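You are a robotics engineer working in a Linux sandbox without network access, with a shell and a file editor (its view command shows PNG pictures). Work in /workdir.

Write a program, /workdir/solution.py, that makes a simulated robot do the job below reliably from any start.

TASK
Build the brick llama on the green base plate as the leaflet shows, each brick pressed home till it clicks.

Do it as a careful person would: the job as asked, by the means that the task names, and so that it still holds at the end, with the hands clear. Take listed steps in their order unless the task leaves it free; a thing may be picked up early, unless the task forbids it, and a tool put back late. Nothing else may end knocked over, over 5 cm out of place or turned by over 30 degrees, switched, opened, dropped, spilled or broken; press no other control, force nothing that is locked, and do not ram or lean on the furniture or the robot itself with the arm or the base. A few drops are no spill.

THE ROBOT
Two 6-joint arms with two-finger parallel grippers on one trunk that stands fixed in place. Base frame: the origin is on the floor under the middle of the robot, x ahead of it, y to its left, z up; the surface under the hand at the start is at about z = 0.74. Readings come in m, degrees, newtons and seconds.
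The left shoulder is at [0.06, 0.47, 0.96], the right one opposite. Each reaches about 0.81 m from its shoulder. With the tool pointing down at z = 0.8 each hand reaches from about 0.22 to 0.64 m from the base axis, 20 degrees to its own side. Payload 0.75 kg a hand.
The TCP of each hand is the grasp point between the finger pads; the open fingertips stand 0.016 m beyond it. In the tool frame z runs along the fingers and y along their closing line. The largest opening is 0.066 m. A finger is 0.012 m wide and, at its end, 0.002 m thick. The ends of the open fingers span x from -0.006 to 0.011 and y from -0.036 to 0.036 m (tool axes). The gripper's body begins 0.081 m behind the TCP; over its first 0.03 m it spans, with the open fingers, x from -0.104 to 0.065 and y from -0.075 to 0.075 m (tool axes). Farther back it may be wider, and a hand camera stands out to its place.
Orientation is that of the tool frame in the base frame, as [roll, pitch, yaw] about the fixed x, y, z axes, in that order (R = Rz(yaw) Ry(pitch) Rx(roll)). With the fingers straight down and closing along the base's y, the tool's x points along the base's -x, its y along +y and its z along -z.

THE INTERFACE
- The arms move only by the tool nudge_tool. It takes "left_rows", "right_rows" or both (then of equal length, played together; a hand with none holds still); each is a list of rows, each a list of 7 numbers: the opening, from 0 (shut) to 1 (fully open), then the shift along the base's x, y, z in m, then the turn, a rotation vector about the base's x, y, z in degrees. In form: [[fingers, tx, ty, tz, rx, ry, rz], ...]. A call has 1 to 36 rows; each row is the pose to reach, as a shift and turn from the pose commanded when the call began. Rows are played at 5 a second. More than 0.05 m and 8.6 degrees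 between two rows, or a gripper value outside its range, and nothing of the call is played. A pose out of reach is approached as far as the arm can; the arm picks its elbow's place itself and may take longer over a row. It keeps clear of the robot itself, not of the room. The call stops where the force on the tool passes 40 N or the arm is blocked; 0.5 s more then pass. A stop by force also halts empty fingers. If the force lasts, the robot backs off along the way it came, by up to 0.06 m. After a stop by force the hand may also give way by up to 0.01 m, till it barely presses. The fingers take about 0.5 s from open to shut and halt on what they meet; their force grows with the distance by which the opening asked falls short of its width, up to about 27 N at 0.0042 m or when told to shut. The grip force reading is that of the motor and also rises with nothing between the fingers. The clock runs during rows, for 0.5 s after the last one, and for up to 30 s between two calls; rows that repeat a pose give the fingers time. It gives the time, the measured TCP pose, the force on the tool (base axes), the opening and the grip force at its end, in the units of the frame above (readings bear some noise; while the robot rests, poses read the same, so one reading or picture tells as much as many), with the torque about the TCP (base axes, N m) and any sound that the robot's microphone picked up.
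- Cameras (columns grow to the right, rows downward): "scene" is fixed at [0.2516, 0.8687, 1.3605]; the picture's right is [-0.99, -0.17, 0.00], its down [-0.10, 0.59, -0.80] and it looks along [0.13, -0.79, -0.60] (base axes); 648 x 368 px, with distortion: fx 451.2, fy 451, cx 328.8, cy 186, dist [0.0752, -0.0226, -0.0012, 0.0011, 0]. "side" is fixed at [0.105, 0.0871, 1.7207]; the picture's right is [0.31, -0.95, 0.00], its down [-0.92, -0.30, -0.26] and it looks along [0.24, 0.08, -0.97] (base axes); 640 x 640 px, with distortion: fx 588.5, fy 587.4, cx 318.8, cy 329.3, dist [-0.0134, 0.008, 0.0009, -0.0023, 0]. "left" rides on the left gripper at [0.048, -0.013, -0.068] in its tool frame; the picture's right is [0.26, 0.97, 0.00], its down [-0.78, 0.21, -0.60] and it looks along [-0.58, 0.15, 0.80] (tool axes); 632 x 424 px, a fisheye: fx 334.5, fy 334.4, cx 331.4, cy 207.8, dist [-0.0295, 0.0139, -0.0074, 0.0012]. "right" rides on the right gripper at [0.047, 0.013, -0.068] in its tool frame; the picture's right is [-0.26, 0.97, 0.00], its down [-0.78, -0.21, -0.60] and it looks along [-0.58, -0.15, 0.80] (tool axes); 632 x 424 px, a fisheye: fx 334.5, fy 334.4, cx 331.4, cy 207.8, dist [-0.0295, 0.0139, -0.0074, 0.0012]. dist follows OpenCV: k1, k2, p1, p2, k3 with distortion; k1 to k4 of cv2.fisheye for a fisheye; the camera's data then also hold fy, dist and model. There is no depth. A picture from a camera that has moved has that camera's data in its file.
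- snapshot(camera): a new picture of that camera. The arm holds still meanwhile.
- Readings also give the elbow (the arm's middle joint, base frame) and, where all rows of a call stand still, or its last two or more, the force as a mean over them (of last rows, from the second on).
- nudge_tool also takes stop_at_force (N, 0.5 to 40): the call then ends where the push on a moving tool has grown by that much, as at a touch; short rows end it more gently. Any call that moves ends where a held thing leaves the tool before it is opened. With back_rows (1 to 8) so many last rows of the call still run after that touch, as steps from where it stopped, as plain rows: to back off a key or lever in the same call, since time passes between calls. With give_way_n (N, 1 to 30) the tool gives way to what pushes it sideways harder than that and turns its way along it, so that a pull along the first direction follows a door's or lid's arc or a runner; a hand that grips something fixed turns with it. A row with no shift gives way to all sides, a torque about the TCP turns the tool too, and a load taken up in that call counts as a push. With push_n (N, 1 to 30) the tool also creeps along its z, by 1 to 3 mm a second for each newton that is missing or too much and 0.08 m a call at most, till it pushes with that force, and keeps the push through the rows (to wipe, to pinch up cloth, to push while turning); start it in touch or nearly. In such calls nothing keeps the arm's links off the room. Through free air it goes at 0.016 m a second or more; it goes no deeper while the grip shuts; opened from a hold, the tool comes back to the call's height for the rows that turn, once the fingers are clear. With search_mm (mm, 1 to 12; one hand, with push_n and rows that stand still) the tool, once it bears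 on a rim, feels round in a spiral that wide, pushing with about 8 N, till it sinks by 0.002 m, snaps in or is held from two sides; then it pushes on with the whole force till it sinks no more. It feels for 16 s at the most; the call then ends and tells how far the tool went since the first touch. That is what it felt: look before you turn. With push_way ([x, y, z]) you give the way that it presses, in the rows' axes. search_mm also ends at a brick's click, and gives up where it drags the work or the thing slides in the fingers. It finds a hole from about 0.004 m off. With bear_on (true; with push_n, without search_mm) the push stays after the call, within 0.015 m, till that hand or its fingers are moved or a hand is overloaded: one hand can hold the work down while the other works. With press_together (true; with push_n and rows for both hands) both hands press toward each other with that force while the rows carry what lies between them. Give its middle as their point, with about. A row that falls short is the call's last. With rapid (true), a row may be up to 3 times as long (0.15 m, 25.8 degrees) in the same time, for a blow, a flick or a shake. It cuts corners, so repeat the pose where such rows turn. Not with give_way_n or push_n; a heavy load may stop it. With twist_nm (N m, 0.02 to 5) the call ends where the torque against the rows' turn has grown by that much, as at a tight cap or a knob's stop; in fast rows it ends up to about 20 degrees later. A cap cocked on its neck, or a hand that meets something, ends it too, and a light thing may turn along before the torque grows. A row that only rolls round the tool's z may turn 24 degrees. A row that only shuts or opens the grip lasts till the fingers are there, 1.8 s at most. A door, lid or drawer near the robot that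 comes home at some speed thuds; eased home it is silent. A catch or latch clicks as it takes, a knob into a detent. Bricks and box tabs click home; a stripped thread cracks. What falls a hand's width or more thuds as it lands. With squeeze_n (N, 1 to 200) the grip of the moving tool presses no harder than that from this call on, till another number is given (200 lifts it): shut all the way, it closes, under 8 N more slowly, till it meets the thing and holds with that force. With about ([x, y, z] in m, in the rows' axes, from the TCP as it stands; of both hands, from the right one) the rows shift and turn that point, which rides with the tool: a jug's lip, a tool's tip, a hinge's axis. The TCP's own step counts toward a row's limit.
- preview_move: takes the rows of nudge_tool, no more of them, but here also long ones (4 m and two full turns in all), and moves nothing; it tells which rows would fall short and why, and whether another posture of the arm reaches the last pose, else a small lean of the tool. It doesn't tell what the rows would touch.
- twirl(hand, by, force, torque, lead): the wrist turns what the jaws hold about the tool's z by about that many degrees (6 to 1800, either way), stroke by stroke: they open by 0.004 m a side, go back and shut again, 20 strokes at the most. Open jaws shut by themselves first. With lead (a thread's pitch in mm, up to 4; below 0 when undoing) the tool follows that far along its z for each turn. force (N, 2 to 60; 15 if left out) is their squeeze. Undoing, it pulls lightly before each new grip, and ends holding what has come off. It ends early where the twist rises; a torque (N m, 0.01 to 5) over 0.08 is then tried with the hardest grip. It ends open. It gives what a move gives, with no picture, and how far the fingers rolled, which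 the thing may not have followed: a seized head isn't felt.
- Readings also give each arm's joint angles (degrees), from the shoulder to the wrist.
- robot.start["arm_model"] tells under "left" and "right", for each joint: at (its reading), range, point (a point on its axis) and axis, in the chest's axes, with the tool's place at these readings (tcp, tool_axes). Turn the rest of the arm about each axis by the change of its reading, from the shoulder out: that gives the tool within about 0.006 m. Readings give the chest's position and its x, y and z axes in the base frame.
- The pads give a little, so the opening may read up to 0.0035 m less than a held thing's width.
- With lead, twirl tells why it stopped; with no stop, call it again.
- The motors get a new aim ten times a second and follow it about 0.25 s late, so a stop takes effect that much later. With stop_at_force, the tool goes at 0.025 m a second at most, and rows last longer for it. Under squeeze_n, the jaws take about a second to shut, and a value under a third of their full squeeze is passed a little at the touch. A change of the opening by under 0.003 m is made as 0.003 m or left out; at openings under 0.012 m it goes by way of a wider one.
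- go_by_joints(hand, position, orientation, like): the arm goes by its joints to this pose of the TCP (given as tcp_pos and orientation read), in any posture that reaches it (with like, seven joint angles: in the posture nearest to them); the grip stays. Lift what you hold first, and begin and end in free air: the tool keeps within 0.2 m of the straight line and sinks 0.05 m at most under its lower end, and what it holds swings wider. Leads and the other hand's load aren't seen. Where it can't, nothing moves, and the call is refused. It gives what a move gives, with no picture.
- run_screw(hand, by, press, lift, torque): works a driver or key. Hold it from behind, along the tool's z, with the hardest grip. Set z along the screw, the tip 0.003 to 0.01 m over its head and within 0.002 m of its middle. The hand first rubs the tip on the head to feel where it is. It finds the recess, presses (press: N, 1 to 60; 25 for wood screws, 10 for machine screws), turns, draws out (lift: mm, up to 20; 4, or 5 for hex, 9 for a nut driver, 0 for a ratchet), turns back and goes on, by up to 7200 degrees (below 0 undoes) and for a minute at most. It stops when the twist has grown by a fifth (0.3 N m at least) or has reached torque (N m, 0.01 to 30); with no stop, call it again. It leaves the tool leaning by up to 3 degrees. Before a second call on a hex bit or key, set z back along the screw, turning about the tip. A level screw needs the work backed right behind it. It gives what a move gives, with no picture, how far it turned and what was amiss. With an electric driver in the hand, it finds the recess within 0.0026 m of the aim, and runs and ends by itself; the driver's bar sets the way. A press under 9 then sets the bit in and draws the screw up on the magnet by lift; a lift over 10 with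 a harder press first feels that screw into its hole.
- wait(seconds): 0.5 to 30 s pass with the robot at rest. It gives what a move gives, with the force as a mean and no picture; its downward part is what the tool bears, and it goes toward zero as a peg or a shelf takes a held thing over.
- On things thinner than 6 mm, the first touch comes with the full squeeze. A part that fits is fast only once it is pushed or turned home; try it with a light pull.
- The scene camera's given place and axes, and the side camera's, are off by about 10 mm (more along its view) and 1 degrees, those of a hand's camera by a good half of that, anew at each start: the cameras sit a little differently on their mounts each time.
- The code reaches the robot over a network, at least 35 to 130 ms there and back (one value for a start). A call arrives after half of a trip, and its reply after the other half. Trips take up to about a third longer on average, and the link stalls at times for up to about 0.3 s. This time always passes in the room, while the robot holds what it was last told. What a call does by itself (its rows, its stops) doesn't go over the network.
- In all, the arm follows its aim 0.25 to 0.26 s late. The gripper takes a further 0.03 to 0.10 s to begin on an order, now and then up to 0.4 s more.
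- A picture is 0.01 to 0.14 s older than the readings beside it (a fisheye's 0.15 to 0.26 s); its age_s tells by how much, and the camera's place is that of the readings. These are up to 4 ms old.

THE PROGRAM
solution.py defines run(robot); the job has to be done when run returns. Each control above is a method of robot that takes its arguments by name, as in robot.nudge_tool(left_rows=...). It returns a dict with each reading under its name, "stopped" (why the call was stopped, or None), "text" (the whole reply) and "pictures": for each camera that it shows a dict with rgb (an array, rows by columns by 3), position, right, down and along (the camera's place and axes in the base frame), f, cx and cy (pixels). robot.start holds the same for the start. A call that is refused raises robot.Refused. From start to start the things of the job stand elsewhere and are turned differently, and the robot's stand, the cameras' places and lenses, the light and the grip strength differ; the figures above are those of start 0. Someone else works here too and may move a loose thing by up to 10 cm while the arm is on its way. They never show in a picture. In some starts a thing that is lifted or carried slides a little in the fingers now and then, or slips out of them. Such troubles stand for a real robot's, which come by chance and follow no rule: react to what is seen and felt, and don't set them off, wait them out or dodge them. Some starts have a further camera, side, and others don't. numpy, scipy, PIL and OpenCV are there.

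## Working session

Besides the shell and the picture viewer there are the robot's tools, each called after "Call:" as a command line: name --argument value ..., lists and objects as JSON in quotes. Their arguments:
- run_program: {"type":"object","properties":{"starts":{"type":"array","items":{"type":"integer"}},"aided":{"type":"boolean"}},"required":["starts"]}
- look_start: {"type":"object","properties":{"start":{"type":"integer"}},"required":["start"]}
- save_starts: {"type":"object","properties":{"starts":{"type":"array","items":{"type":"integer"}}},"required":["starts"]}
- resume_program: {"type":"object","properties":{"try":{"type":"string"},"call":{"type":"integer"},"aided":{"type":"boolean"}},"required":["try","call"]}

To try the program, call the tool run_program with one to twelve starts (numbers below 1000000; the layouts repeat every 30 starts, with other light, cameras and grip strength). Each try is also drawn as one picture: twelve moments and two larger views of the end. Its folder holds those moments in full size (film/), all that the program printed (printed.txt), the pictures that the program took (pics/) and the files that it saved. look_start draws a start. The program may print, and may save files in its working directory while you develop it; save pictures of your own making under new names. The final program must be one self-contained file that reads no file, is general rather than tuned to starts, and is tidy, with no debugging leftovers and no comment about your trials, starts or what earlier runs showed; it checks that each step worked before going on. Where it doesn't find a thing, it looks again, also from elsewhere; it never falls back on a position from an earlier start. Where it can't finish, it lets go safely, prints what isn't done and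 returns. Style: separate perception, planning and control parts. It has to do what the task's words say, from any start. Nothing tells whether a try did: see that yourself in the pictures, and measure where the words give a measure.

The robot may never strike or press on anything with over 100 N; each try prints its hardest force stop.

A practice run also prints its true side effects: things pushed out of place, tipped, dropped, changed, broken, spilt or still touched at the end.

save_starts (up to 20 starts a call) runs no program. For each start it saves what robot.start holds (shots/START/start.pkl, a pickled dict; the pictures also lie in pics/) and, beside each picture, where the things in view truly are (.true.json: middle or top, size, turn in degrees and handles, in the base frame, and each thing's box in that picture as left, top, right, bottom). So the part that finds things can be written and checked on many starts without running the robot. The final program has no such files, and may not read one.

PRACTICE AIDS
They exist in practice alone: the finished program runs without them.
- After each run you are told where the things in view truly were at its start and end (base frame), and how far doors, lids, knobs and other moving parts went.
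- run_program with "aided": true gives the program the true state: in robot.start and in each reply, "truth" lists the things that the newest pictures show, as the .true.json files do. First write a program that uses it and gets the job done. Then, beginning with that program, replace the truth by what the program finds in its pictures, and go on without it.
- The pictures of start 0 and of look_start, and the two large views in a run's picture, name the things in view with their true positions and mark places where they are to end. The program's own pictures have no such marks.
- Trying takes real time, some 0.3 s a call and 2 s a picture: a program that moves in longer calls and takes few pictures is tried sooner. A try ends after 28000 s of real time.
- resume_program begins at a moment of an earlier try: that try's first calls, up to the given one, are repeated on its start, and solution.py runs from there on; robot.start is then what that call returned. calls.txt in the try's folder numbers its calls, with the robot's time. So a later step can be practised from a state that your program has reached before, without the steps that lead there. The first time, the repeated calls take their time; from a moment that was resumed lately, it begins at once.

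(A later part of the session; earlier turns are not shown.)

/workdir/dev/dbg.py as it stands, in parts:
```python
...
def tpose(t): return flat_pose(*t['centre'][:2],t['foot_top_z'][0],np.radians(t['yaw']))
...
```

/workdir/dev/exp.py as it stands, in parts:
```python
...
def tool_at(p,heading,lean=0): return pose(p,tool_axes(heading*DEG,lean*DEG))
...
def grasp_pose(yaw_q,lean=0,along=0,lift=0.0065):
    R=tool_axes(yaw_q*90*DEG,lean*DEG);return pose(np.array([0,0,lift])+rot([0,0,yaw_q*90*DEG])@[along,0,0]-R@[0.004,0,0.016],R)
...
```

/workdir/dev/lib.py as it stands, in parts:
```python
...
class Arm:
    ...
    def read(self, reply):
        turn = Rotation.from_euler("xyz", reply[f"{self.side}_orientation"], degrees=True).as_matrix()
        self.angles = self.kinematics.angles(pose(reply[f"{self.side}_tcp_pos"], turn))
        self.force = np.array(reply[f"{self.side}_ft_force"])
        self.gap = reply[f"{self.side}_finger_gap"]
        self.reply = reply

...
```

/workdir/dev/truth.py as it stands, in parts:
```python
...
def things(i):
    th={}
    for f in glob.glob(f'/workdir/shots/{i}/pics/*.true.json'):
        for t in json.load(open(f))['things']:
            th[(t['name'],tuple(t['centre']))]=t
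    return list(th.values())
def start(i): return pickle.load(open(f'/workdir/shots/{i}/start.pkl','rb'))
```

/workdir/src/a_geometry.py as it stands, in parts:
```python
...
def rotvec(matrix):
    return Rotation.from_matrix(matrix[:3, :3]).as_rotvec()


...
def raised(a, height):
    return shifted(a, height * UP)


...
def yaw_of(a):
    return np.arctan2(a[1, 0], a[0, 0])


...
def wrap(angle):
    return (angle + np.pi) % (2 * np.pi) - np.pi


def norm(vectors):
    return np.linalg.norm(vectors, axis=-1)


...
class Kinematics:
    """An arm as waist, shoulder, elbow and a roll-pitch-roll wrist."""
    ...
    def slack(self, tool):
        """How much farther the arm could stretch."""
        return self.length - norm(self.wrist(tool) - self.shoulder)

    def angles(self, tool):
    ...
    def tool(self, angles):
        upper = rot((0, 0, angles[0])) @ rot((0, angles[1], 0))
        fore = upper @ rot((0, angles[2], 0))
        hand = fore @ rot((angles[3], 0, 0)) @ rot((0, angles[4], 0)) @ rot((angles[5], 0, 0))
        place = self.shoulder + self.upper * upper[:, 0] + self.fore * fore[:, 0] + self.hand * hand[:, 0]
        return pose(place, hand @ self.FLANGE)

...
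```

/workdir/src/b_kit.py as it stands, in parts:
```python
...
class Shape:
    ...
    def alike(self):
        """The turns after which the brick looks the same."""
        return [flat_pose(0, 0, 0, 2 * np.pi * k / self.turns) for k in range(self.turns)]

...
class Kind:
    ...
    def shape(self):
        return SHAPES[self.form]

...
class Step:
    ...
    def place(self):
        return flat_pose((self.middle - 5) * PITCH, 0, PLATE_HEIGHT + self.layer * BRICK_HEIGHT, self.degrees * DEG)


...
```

View /workdir/v/a.png

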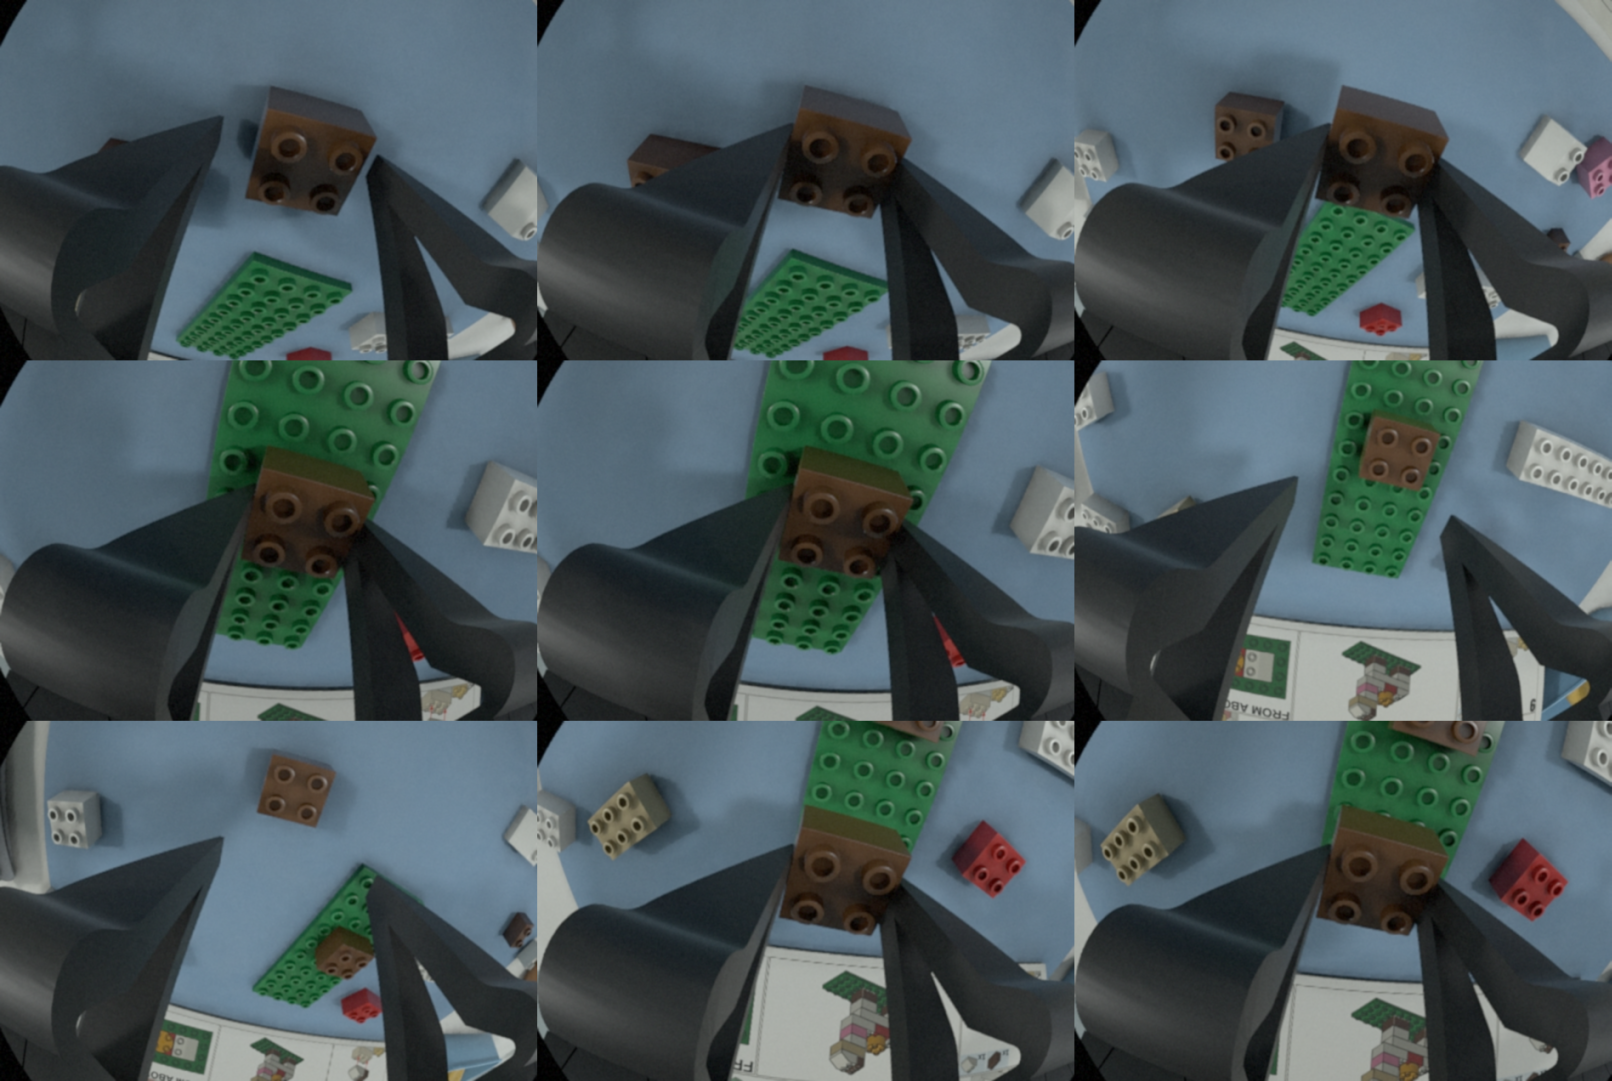

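```bash
cd /workdir
cd dev; cat > t10.py <<'EOF'
from exp import *; from t6 import *
for i in range(30):
    st=start(i);K=[Kinematics(st,s) for s in('left','right')];P=tpose([t for t in things(i) if 'plate' in t['name']][0])
    def best(P,maxlean,k):
        out=[]
        for s in LLAMA:
            qs=(0,2) if s.kind.form in('2x6','slope','2x3') else (0,1,2,3)
            out.append(max(k.slack(raised(P@s.place@grasp_pose(q,l,lift=0.01),0.015)) for q in qs for l in np.linspace(0,maxlean,3) if abs(wrap(yaw_of(P@s.place)+q*np.pi/2-k.angles(P)[0]))<130*DEG))
        return np.array(out)
    r=[]
    for ml in(0,12,24):
        r.append(max(min(np.maximum(best(P@a,ml,K[0]),best(P@a,ml,K[1]))) for a in PLATE.shape.alike()))
    print(i,(P[:2,3]*1e3).round(),round(yaw_of(P)/DEG%180),'dist',[round(norm(k.shoulder[:2]-P[:2,3])*1e3) for k in K],'slack',(np.array(r)*1e3).round(),K[0].shoulder)
EOF
python3 t10.py
```

```text
0 [509. 143.] 171 dist [556, 760] slack [-3. 37. 77.] [0.06 0.47 0.96]
1 [501.  57.] 96 dist [604, 687] slack [-45. -10.  24.] [0.06 0.47 0.96]
2 [513.  -9.] 58 dist [659, 646] slack [-58. -42. -10.] [0.06 0.47 0.96]
3 [429.  66.] 90 dist [547, 651] slack [12. 47. 80.] [0.06 0.47 0.96]
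4 [456.  16.] 89 dist [603, 627] slack [-16.  13.  46.] [0.06 0.47 0.96]
5 [418.  88.] 0 dist [524, 663] slack [ 38.  70. 101.] [0.06 0.47 0.96]
6 [501.  21.] 154 dist [629, 660] slack [-74. -36.   6.] [0.06 0.47 0.96]
7 [443.  99.] 90 dist [533, 686] slack [28. 61. 92.] [0.06 0.47 0.96]
8 [519. 193.] 102 dist [536, 806] slack [26. 58. 88.] [0.06 0.47 0.96]
9 [589. 120.] 5 dist [634, 793] slack [-76. -40.  -5.] [0.06 0.47 0.96]
10 [428. 106.] 56 dist [518, 683] slack [66. 71. 74.] [0.06 0.47 0.96]
11 [472.  32.] 178 dist [601, 649] slack [-40.  -7.  25.] [0.06 0.47 0.96]
12 [486. 106.] 63 dist [560, 716] slack [27. 35. 41.] [0.06 0.47 0.96]
13 [361.  72.] 152 dist [499, 620] slack [ 52.  93. 134.] [0.06 0.47 0.96]
14 [439.   6.] 92 dist [599, 608] slack [-3. 30. 62.] [0.06 0.47 0.96]
15 [506. 158.] 161 dist [544, 770] slack [ 4. 48. 91.] [0.06 0.47 0.96]
16 [565.  32.] 65 dist [668, 712] slack [-76. -53. -45.] [0.06 0.47 0.96]
17 [577.  52.] 26 dist [665, 735] slack [-85. -68. -49.] [0.06 0.47 0.96]
18 [558.  91.] 1 dist [626, 750] slack [-68. -31.   3.] [0.06 0.47 0.96]
19 [398. 148.] 179 dist [467, 704] slack [ 91. 126. 159.] [0.06 0.47 0.96]
20 [570. -82.] 111 dist [752, 641] slack [-55. -43. -29.] [0.06 0.47 0.96]
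21 [424.  73.] 100 dist [539, 654] slack [16. 54. 92.] [0.06 0.47 0.96]
22 [438.  56.] 89 dist [561, 648] slack [-1. 33. 66.] [0.06 0.47 0.96]
23 [599. -75.] 105 dist [767, 668] slack [-85. -70. -53.] [0.06 0.47 0.96]
24 [512. 189.] 82 dist [532, 799] slack [47. 64. 82.] [0.06 0.47 0.96]
25 [439.  16.] 6 dist [591, 616] slack [-18.   4.  29.] [0.06 0.47 0.96]
26 [421.  57.] 57 dist [548, 639] slack [37. 49. 70.] [0.06 0.47 0.96]
27 [473. 105.] 16 dist [551, 708] slack [23. 44. 68.] [0.06 0.47 0.96]
28 [546. 197.] 173 dist [557, 825] slack [-7. 35. 77.] [0.06 0.47 0.96]
29 [473. 127.] 71 dist [537, 726] slack [44. 59. 75.] [0.06 0.47 0.96]
```

```bash
cd /workdir; cat > solution.py <<'EOF'
import sys; sys.path.insert(0,'/workdir/dev')
from exp import *
def run(robot):
    rng=np.random.default_rng(1);arms=[Arm(robot,s) for s in('left','right')];cmd=[a.tool for a in arms];log=[]
    def go(path,tag):
        rows={}
        for i,a in enumerate(arms):
            P=[a.kinematics.tool(q[i]) for q in path]
            rows[a.side+'_rows']=[[1,*(p-cmd[i])[:3,3],*rotvec(p[:3,:3]@cmd[i][:3,:3].T)/DEG] for p in P];cmd[i]=P[-1]
        r=robot.nudge_tool(**rows);assert not r['stopped']
        for a in arms: a.read(r)
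        log.append(dict(aim=np.array(path[-1]),q=np.array([a.angles for a in arms]),tag=tag,t=r['clock']))
    home=np.array([a.kinematics.angles(tool_at((0.44,y,0.86),h)) for a,y,h in zip(arms,(0.2,-0.2),(-30,10))]);q0=np.array([a.angles for a in arms])
    go([q0+(home-q0)*(k+1)/12 for k in range(12)],'home');q=home
    for name,size,prof in[('fast',1,[.5,0]),('mid',1,[.7,.45,.2,0]),('slow',1,[.8,.6,.45,.3,.2,.1,.04,0]),('small',.5,[.7,.45,.2,0]),('big',2,[.7,.45,.25,.1,0])]:
        for k in range(8):
            nq=home+rng.uniform(-.3,.3,(2,6))*DEG;way=np.array([1,1,1,1,-1,1]);o=way*np.array([.7,.7,.8,1.2,1.2,1.2])*DEG*size;dz=2*Arm.SLOP*way*1.1
            go([q-(o+dz)*.5,nq-o-dz,nq-o-dz,nq-o-dz/2,nq-o]+[nq-o*p for p in prof]+[nq],name);q=nq
            if k%4==3: go([q],name+'_hold')
    pickle.dump(log,open('log.pkl','wb'))
    for name in('fast','mid','slow','small','big'):
        L=np.array([e['aim']-e['q'] for e in log if e['tag']==name])/DEG
        H=np.array([b['q']-a['q'] for a,b in zip(log,log[1:]) if b['tag']==name+'_hold'])/DEG
        print(name,'mean',L.mean(0).ravel(),'\n   sd',L.std(0,ddof=1).ravel(),'\n   hold',abs(H).mean((0,1)))
EOF
```

```text
(no output)
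```

Call:
run_program --starts '[1]' --aided true

```text
start 1: the program ran to its end; ended at 118 s after 51 calls; force stops 0; side effects: none; picture: runs/013_start1/film.png
truly, at the start (base frame, m): green base plate middle [0.501, 0.057, 0.751], turned 96.0 degrees; brown two-by-two brick middle [0.592, 0.072, 0.758], turned -23.0 degrees; brown two-by-two brick middle [0.407, 0.058, 0.758], turned 99.0 degrees; white two-by-two brick middle [0.56, 0.182, 0.758], turned 169.0 degrees; white two-by-two brick middle [0.315, 0.004, 0.758], turned -41.0 degrees; white two-by-six brick middle [0.534, 0.295, 0.758], turned 89.0 degrees; white two-by-two sloped brick middle [0.329, 0.066, 0.758], turned -53.0 degrees; red two-by-two brick middle [0.509, 0.177, 0.758], turned -10.0 degrees; white two-by-three brick middle [0.477, -0.081, 0.758], turned 52.0 degrees; yellow round brick middle [0.556, -0.116, 0.758], turned 177.0 degrees; pink two-by-two brick middle [0.612, 0.268, 0.758], turned 155.0 degrees; white two-by-two brick middle [0.436, 0.178, 0.758], turned -33.0 degrees; beige two-by-three brick middle [0.351, 0.147, 0.758], turned -177.0 degrees; white two-by-two sloped brick middle [0.325, 0.316, 0.758], turned 31.0 degrees; brown one-by-two brick middle [0.3, 0.262, 0.758], turned 174.0 degrees; tennis ball middle [0.432, 0.45, 0.778], turned 103.0 degrees
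truly, at the end (base frame, m): green base plate middle [0.501, 0.057, 0.751], turned 96.0 degrees; brown two-by-two brick middle [0.592, 0.072, 0.758], turned -23.0 degrees; brown two-by-two brick middle [0.407, 0.058, 0.758], turned 99.0 degrees; white two-by-two brick middle [0.56, 0.182, 0.758], turned 169.0 degrees; white two-by-two brick middle [0.315, 0.004, 0.758], turned -41.0 degrees; white two-by-six brick middle [0.534, 0.295, 0.758], turned 89.0 degrees; white two-by-two sloped brick middle [0.329, 0.066, 0.758], turned -53.0 degrees; red two-by-two brick middle [0.509, 0.177, 0.758], turned -10.0 degrees; white two-by-three brick middle [0.477, -0.081, 0.758], turned 52.0 degrees; yellow round brick middle [0.556, -0.116, 0.758], turned 177.0 degrees; pink two-by-two brick middle [0.612, 0.268, 0.758], turned 155.0 degrees; white two-by-two brick middle [0.436, 0.178, 0.758], turned -33.0 degrees; beige two-by-three brick middle [0.351, 0.147, 0.758], turned -177.0 degrees; white two-by-two sloped brick middle [0.325, 0.316, 0.758], turned 31.0 degrees; brown one-by-two brick middle [0.3, 0.262, 0.758], turned 174.0 degrees; folded teal t-shirt middle [0.455, -0.29, 0.771], turned -89.0 degrees
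fast mean [-0.06  0.84 -0.2   0.69 -0.01 -0.44  0.47  1.54 -0.74 -0.69  0.05  0.92] 
   sd [0.04 0.11 0.14 0.11 0.13 0.12 0.08 0.09 0.17 0.11 0.23 0.14] 
   hold [0.01 0.02 0.05 0.   0.06 0.01]
mid mean [-0.06  0.92 -0.29  0.79  0.06 -0.41  0.36  1.43 -0.56 -0.54 -0.18  0.67] 
   sd [0.05 0.06 0.09 0.12 0.08 0.05 0.05 0.1  0.13 0.21 0.16 0.12] 
   hold [0.01 0.01 0.06 0.   0.05 0.01]
slow mean [-0.05  1.03 -0.52  0.82  0.32 -0.35  0.38  1.46 -0.75 -0.62  0.03  0.71] 
   sd [0.04 0.08 0.13 0.1  0.13 0.07 0.04 0.06 0.14 0.15 0.12 0.09] 
   hold [0.01 0.03 0.06 0.03 0.07 0.05]
small mean [-0.04  1.02 -0.5   0.68  0.31 -0.41  0.45  1.44 -0.6  -0.66 -0.1   0.85] 
   sd [0.02 0.08 0.16 0.06 0.16 0.11 0.07 0.12 0.21 0.1  0.24 0.12] 
   hold [0.01 0.03 0.06 0.01 0.08 0.02]
big mean [-0.04  0.93 -0.31  0.76  0.12 -0.4   0.47  1.55 -0.69 -0.65 -0.02  0.94] 
   sd [0.08 0.07 0.16 0.11 0.2  0.13 0.08 0.08 0.1  0.17 0.12 0.18] 
   hold [0.02 0.03 0.05 0.08 0.05 0.03]
```

```bash
cd /workdir && ls -la . src dev runs && wc -l src/*.py dev/*.py
```

```text
.:
total 44
drwxr-xr-x  9 agent agent 4096 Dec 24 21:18 .
drwxr-xr-x 22 root  root  4096 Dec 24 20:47 ..
drwxr-xr-x  3 agent agent 4096 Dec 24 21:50 dev
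drwxr-xr-x  2 agent agent 4096 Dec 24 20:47 pics
drwxr-xr-x 22 agent agent 4096 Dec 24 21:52 runs
drwxr-xr-x 32 agent agent 4096 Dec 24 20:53 shots
-rw-r--r--  1 agent agent 1704 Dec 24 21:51 solution.py
drwxr-xr-x  2 agent agent 4096 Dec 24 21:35 src
drwxr-xr-x  3 agent agent 4096 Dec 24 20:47 start0
drwxr-xr-x  2 agent agent 4096 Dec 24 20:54 v

dev:
total 38040
drwxr-xr-x 3 agent agent     4096 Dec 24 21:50 .
drwxr-xr-x 9 agent agent     4096 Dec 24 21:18 ..
drwxr-xr-x 2 agent agent     4096 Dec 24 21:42 __pycache__
-rw-r--r-- 1 agent agent     5487 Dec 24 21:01 base.py
-rwxr-xr-x 1 agent agent       85 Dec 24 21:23 build.sh
-rw-r--r-- 1 agent agent 38762880 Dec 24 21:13 cal.pkl
-rw-r--r-- 1 agent agent      518 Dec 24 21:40 cal0.pkl
-rw-r--r-- 1 agent agent     1716 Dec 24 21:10 cal1.py
-rw-r--r-- 1 agent agent     1803 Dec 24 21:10 cal2.py
-rw-r--r-- 1 agent agent    25200 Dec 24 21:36 col.pkl
-rw-r--r-- 1 agent agent      870 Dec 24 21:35 data.py
-rw-r--r-- 1 agent agent     1695 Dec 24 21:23 dbg.py
-rw-r--r-- 1 agent agent     4577 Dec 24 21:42 exp.py
-rw-r--r-- 1 agent agent     2129 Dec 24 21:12 fing.py
-rw-r--r-- 1 agent agent     3229 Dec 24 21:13 fing2.py
-rw-r--r-- 1 agent agent      578 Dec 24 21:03 joints.py
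-rw-r--r-- 1 agent agent    35472 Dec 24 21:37 lib.py
-rw-r--r-- 1 agent agent      880 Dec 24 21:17 plot.py
-rw-r--r-- 1 agent agent      726 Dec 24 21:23 t1.py
-rw-r--r-- 1 agent agent      852 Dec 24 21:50 t10.py
-rw-r--r-- 1 agent agent      388 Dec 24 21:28 t2.py
-rw-r--r-- 1 agent agent      921 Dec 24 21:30 t3.py
-rw-r--r-- 1 agent agent     2233 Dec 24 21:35 t4.py
-rw-r--r-- 1 agent agent      517 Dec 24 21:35 t5.py
-rw-r--r-- 1 agent agent     2006 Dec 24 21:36 t6.py
-rw-r--r-- 1 agent agent     1076 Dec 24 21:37 t7.py
-rw-r--r-- 1 agent agent      747 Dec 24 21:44 t8.py
-rw-r--r-- 1 agent agent      458 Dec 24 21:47 t9.py
-rw-r--r-- 1 agent agent      327 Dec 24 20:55 truth.py
-rw-r--r-- 1 agent agent     5840 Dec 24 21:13 vis.py

runs:
total 88
drwxr-xr-x 22 agent agent 4096 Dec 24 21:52 .
drwxr-xr-x  9 agent agent 4096 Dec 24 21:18 ..
drwxr-xr-x  4 agent agent 4096 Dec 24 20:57 003_start0
drwxr-xr-x  4 agent agent 4096 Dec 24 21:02 004_start0
drwxr-xr-x  4 agent agent 4096 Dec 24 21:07 005_start0
drwxr-xr-x  4 agent agent 4096 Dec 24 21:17 006_start0
drwxr-xr-x  4 agent agent 4096 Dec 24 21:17 006_start1
drwxr-xr-x  4 agent agent 4096 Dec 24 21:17 006_start2
drwxr-xr-x  4 agent agent 4096 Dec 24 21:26 007_start0
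drwxr-xr-x  4 agent agent 4096 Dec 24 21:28 008_start0
drwxr-xr-x  4 agent agent 4096 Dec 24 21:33 009_start0
drwxr-xr-x  4 agent agent 4096 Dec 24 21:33 009_start10
drwxr-xr-x  4 agent agent 4096 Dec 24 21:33 009_start13
drwxr-xr-x  4 agent agent 4096 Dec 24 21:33 009_start19
drwxr-xr-x  4 agent agent 4096 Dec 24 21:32 009_start2
drwxr-xr-x  4 agent agent 4096 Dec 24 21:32 009_start24
drwxr-xr-x  4 agent agent 4096 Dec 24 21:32 009_start5
drwxr-xr-x  4 agent agent 4096 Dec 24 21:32 009_start8
drwxr-xr-x  4 agent agent 4096 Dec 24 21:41 010_start0
drwxr-xr-x  4 agent agent 4096 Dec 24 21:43 011_start0
drwxr-xr-x  4 agent agent 4096 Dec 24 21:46 012_start0
drwxr-xr-x  4 agent agent 4096 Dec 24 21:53 013_start1

src:
total 48
drwxr-xr-x 2 agent agent  4096 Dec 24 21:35 .
drwxr-xr-x 9 agent agent  4096 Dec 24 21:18 ..
-rw-r--r-- 1 agent agent  5715 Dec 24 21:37 a_geometry.py
-rw-r--r-- 1 agent agent  7643 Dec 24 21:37 b_kit.py
-rw-r--r-- 1 agent agent 10223 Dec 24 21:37 c_fit.py
-rw-r--r-- 1 agent agent  7888 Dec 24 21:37 d_detect.py
-rw-r--r-- 1 agent agent  4003 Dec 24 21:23 g_arm.py
   168 src/a_geometry.py
   188 src/b_kit.py
   209 src/c_fit.py
   156 src/d_detect.py
    92 src/g_arm.py
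    90 dev/base.py
    24 dev/cal1.py
    27 dev/cal2.py
    16 dev/data.py
    23 dev/dbg.py
    54 dev/exp.py
    22 dev/fing.py
    46 dev/fing2.py
     8 dev/joints.py
   813 dev/lib.py
    11 dev/plot.py
    12 dev/t1.py
    13 dev/t10.py
     5 dev/t2.py
    13 dev/t3.py
    33 dev/t4.py
     8 dev/t5.py
    26 dev/t6.py
    17 dev/t7.py
    12 dev/t8.py
     7 dev/t9.py
     8 dev/truth.py
    92 dev/vis.py
  2193 total
```

```bash
cd /workdir && cat src/a_geometry.py src/b_kit.py
```

```text
"""Builds the brick llama of the leaflet on the green base plate.

The file has five parts: geometry, the kit, perception, planning and control.
Poses are 4x4 matrices; lengths are in metres and angles in radians.
"""
import itertools
from dataclasses import dataclass, field

import cv2
import numpy as np
from scipy.optimize import least_squares
from scipy.spatial import ConvexHull
from scipy.spatial.transform import Rotation

# =============================================================================
# Geometry
# =============================================================================

MM = 0.001
DEG = np.pi / 180
UP = np.array([0.0, 0.0, 1.0])


def rot(vector):
    return cv2.Rodrigues(np.asarray(vector, float))[0]


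def rotvec(matrix):
    return Rotation.from_matrix(matrix[:3, :3]).as_rotvec()


def pose(position=(0, 0, 0), turn=(0, 0, 0)):
    """A pose from a position and a rotation vector or matrix."""
    result = np.eye(4)
    result[:3, :3] = turn if np.ndim(turn) == 2 else rot(turn)
    result[:3, 3] = position
    return result


def flat_pose(x, y, z, yaw):
    return pose((x, y, z), (0, 0, yaw))


def inv(a):
    return pose(-a[:3, :3].T @ a[:3, 3], a[:3, :3].T)


def apply(a, points):
    """Points moved by a pose, or by each of a stack of poses."""
    moved = np.asarray(points) @ np.swapaxes(a[..., :3, :3], -1, -2)
    return moved + (a[:3, 3] if a.ndim == 2 else a[:, None, :3, 3])


def shifted(a, shift):
    return pose(a[:3, 3] + shift, a[:3, :3])


def raised(a, height):
    return shifted(a, height * UP)


def difference(a, b):
    """Shift and turn, in the axes of a, that lead from a to b."""
    step = inv(a) @ b
    return np.r_[step[:3, 3], rotvec(step)]


def between(a, b, share):
    turn = rot(share * rotvec(b[:3, :3] @ a[:3, :3].T))
    return pose(a[:3, 3] + share * (b[:3, 3] - a[:3, 3]), turn @ a[:3, :3])


def yaw_of(a):
    return np.arctan2(a[1, 0], a[0, 0])


def tilt_of(a):
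    return np.arccos(np.clip(a[2, 2], -1, 1))


def wrap(angle):
    return (angle + np.pi) % (2 * np.pi) - np.pi


def norm(vectors):
    return np.linalg.norm(vectors, axis=-1)


def unit(vectors):
    return vectors / (norm(vectors)[..., None] + 1e-12)


def grid(*axes):
    return np.stack(np.meshgrid(*axes, indexing="ij"), -1).reshape(-1, len(axes))


def hull_planes(corners):
    """The faces of a convex solid as rows (normal, offset), negative inside."""
    return np.unique(ConvexHull(corners).equations.round(7), axis=0)


def outside(points, planes):
    """About how far points lie outside a convex solid; negative inside."""
    return (points @ planes[:, :3].T + planes[:, 3]).max(-1)


def tool_axes(heading, lean):
    """The tool with its fingers down, leaning their tips toward the heading."""
    return rot((0, 0, heading)) @ rot((0, -lean, 0)) @ np.diag([-1.0, 1.0, -1.0])


class Kinematics:
    """An arm as waist, shoulder, elbow and a roll-pitch-roll wrist."""

    FLANGE = np.array([[0.0, 0.0, 1.0], [0.0, 1.0, 0.0], [-1.0, 0.0, 0.0]])

    def __init__(self, start, side):
        model = start["arm_model"][side]
        chest = pose(start["chest position"], np.array(start["chest axes"]).T)
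        real = [i for i, (low, high) in enumerate(model["range"]) if high > low]
        points = apply(chest, model["point"])[real]
        tool = chest @ pose(model["tcp"], rotvec(np.array(model["tool_axes"]).T))
        self.shoulder = points[1]
        self.upper = norm(points[2] - points[1])
        self.fore = norm(points[4] - points[2])
        self.hand = norm(tool[:3, 3] - points[4])
        self.length = self.upper + self.fore
        angles = self.angles(tool)
        axes = (np.array(model["axis"]) @ chest[:3, :3].T)[real]
        signs = np.sign((self.jacobian(angles)[3:].T * axes).sum(1))
        room = (np.array(model["range"]) - np.array(model["at"])[:, None])[real] * DEG
        self.limits = np.sort(angles[:, None] + signs[:, None] * room, axis=1)

    def wrist(self, tool):
        return tool[:3, 3] - self.hand * tool[:3, 2]

    def slack(self, tool):
        """How much farther the arm could stretch."""
        return self.length - norm(self.wrist(tool) - self.shoulder)

    def angles(self, tool):
        to = self.wrist(tool) - self.shoulder
        a, b = self.upper, self.fore
        bend = np.arccos(np.clip((to @ to - a * a - b * b) / (2 * a * b), -1, 1))
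        waist = np.arctan2(to[1], to[0])
        lift = -np.arctan2(to[2], np.hypot(to[0], to[1])) - np.arctan2(b * np.sin(bend), a + b * np.cos(bend))
        w = (rot((0, 0, waist)) @ rot((0, lift + bend, 0))).T @ tool[:3, :3] @ self.FLANGE.T
        return np.array([waist, lift, bend, np.arctan2(w[1, 0], -w[2, 0]),
                         np.arccos(np.clip(w[0, 0], -1, 1)), np.arctan2(w[0, 1], w[0, 2])])

    def tool(self, angles):
        upper = rot((0, 0, angles[0])) @ rot((0, angles[1], 0))
        fore = upper @ rot((0, angles[2], 0))
        hand = fore @ rot((angles[3], 0, 0)) @ rot((0, angles[4], 0)) @ rot((angles[5], 0, 0))
        place = self.shoulder + self.upper * upper[:, 0] + self.fore * fore[:, 0] + self.hand * hand[:, 0]
        return pose(place, hand @ self.FLANGE)

    def jacobian(self, angles):
        here = self.tool(angles)
        columns = [self.tool(angles + 1e-5 * step) for step in np.eye(6)]
        return np.array([np.r_[(c - here)[:3, 3], rotvec(c[:3, :3] @ here[:3, :3].T)] for c in columns]).T / 1e-5

    def reaches(self, tool, slack):
        if self.slack(tool) < slack:
            return False
        angles = self.angles(tool)
        margin = np.minimum(angles - self.limits[:, 0], self.limits[:, 1] - angles)
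        return margin.min() > 8 * DEG and angles[4] > 12 * DEG


# =============================================================================
# The kit: shapes of the bricks, the leaflet's llama and the robot's hand
# =============================================================================

PITCH = 16 * MM
BRICK_HEIGHT = 19.2 * MM
PLATE_HEIGHT = 6.4 * MM
STUD_HEIGHT = 4.4 * MM
STUD_RADIUS = 4.7 * MM
HOLE_RADIUS = 2.75 * MM
SLOPE_LIP = 4 * MM
TABLE_Z = 0.740
BOARD_Z = 0.746

EDGE, HOLE, RIM, FOOT = range(4)


@dataclass(eq=False)
class Outline:
    """Points on the edges of a thing, and the convex solids that may hide them."""

    points: np.ndarray
    tangents: np.ndarray
    outward: np.ndarray
    kinds: np.ndarray
    owners: np.ndarray
    solids: list = field(default_factory=list)

    @classmethod
    def of(cls, points, tangents, outward, kind):
        spread = [np.broadcast_to(v, points.shape) for v in (tangents, outward)]
        return cls(points, *spread, np.full(len(points), kind), np.zeros(len(points), int))

    @classmethod
    def line(cls, a, b, kind=EDGE, outward=(0, 0, 0), spacing=2.5 * MM):
        count = max(1, int(norm(b - a) / spacing))
        share = (np.arange(count)[:, None] + 0.5) / count
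        return cls.of(a + share * (b - a), unit(b - a), outward, kind)

    @classmethod
    def ring(cls, centre, radius, count, kind):
        angle = np.arange(count) * 2 * np.pi / count
        out = np.c_[np.cos(angle), np.sin(angle), 0 * angle]
        return cls.of(centre + radius * out, np.cross(UP, out), out, kind)

    @classmethod
    def joined(cls, pieces):
        columns = zip(*[(p.points, p.tangents, p.outward, p.kinds, p.owners + i) for i, p in enumerate(pieces)])
        return cls(*map(np.concatenate, columns), [s for p in pieces for s in p.solids])

    def moved(self, by):
        turn = by[:3, :3].T
        return Outline(apply(by, self.points), self.tangents @ turn, self.outward @ turn, self.kinds,
                       self.owners, [s @ inv(by) for s in self.solids])

    def only(self, which):
        return Outline(self.points[which], self.tangents[which], self.outward[which], self.kinds[which],
                       self.owners[which], self.solids)


class Shape:
    """A brick with its origin under its middle and x along its length; a slope falls toward +x."""

    def __init__(self, length, width, form="box"):
        self.form = form
        self.height = PLATE_HEIGHT if form == "plate" else BRICK_HEIGHT
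        self.half = np.array([length, width]) * PITCH / 2 - 0.15 * MM
        self.turns = 1 if form == "slope" else 4 if length == width else 2
        cells = grid(np.arange(length) - (length - 1) / 2, np.arange(width) - (width - 1) / 2) * PITCH
        cells = cells[cells[:, 0] < 0] if form == "slope" else cells
        self.studs = np.c_[cells, np.full(len(cells), self.height)]
        self.corners, pieces = self.cylinder() if form == "round" else self.prism()
        for stud in self.studs:
            top = stud + STUD_HEIGHT * UP
            pieces += [Outline.ring(top, HOLE_RADIUS, 10, HOLE), Outline.ring(top, STUD_RADIUS, 12, RIM),
                       Outline.ring(stud, STUD_RADIUS, 12, FOOT)]
        self.planes = hull_planes(self.corners)
        self.outline = Outline.joined(pieces)
        self.outline.owners[:] = 0
        self.outline.solids = [self.planes]
        self.sketch = self.outline.only(slice(None, None, 2))
        self.middle = self.height / 2 * UP
        inner = grid(*[np.linspace(3 * MM - h, h - 3 * MM, int(h / (3 * MM))) for h in self.half],
                     np.linspace(3 * MM, self.height - 2 * MM, 3))
        self.filling = inner[outside(inner, self.planes) < -1.5 * MM]

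    def cylinder(self):
        rings = [Outline.ring(z * UP, self.half[0], 36, EDGE) for z in (0, self.height)]
        return np.concatenate([ring.points[::2] for ring in rings]), rings

    def prism(self):
        (a, b), h = self.half, self.height
        front = [(a, SLOPE_LIP), (0, h)] if self.form == "slope" else [(a, h)]
        profile = [(-a, 0), (a, 0), *front, (-a, h)]
        corners = np.array([[x, y, z] for y in (-b, b) for x, z in profile])
        n = len(profile)
        pairs = [pair for i in range(n) for pair in ((i, (i + 1) % n), (n + i, n + (i + 1) % n), (i, n + i))]
        return corners, [Outline.line(corners[i], corners[j]) for i, j in pairs]

    def alike(self):
        """The turns after which the brick looks the same."""
        return [flat_pose(0, 0, 0, 2 * np.pi * k / self.turns) for k in range(self.turns)]

    def resting(self, turn):
        """The pose of the brick, so turned, with its middle over the origin and its lowest point at z = 0."""
        lowest = (np.r_[self.corners, self.studs + STUD_HEIGHT * UP] @ turn[2]).min()
        return pose(np.r_[-turn[:2] @ self.middle, -lowest], turn)

    def fallen(self):
        """The ways in which the brick can lie on a side or on its studs."""
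        turns = [(90, 0, 0), (180, 0, 0)] + [(0, -90, 0)] * (self.turns < 4)
        turns += [(-90, 0, 0), (0, 135, 0)] * (self.form == "slope")
        return [self.resting(rot(np.array(turn) * DEG)) for turn in turns]


SHAPES = {"2x2": Shape(2, 2), "2x3": Shape(3, 2), "2x6": Shape(6, 2), "1x2": Shape(2, 1),
          "slope": Shape(2, 2, "slope"), "round": Shape(2, 2, "round"), "plate": Shape(10, 4, "plate")}


@dataclass(frozen=True)
class Kind:
    colour: str
    form: str

    @property
    def shape(self):
        return SHAPES[self.form]

    def __str__(self):
        return f"{self.colour} {self.form}"


@dataclass(frozen=True)
class Step:
    """A brick of the llama: its middle in studs from the plate's tail end, its layer and its turn."""

    kind: Kind
    middle: float
    layer: int
    degrees: int = 0

    @property
    def place(self):
        return flat_pose((self.middle - 5) * PITCH, 0, PLATE_HEIGHT + self.layer * BRICK_HEIGHT, self.degrees * DEG)


PLATE = Kind("green", "plate")
LLAMA = [
    Step(Kind("brown", "2x2"), 2, 0), Step(Kind("brown", "2x2"), 6, 0),
    Step(Kind("white", "2x2"), 2, 1), Step(Kind("white", "2x2"), 6, 1),
    Step(Kind("white", "2x6"), 4, 2),
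    Step(Kind("red", "2x2"), 4, 3), Step(Kind("white", "slope"), 2, 3, 180),
    Step(Kind("white", "2x3"), 6.5, 3), Step(Kind("yellow", "round"), 4, 4),
    Step(Kind("pink", "2x2"), 7, 4), Step(Kind("white", "2x2"), 7, 5),
    Step(Kind("beige", "2x3"), 7.5, 6),
    Step(Kind("white", "slope"), 8, 7), Step(Kind("brown", "1x2"), 6.5, 7, 90),
]


def model_outline(steps):
    """The plate with the bricks of these steps on it."""
    return Outline.joined([PLATE.shape.outline] + [s.kind.shape.outline.moved(s.place) for s in steps])


# A finger in the tool frame, in mm, with y counted outward from its gripping face.
FINGER_EDGES = [((8.4, 0.4, 16), (-0.3, 0.3, 16), (0, -1, 0)),
                ((-0.3, 0.3, 16), (-13.6, 4.0, -20), (-1, -1, 0)),
                ((9.5, 2.5, 16), (16.5, 18.5, -20), (1, 1, 1))]
FINGER_SECTIONS = [(16, (-0.5, 9.5), (0, 2.5)), (-20, (-14, 17), (2.5, 18.5)), (-72, (-35, 34), (0, 43))]
FULL_GAP = 66 * MM


def at_finger(points_mm, gap, sign):
    return (np.asarray(points_mm, float) * MM + [0, gap / 2, 0]) * [1, sign, 1]


def finger_outline(gap):
    lines = [Outline.line(*at_finger([a, b], gap, sign), HOLE, np.multiply(out, [1, sign, 1]), 2 * MM)
             for sign in (-1, 1) for a, b, out in FINGER_EDGES]
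    return Outline.joined(lines)


def finger_solids(gap):
    sections = [grid(xs, ys, [z]) for z, xs, ys in FINGER_SECTIONS]
    return [hull_planes(at_finger(np.r_[a, b], gap, sign))
            for sign in (-1, 1) for a, b in zip(sections, sections[1:])]
```

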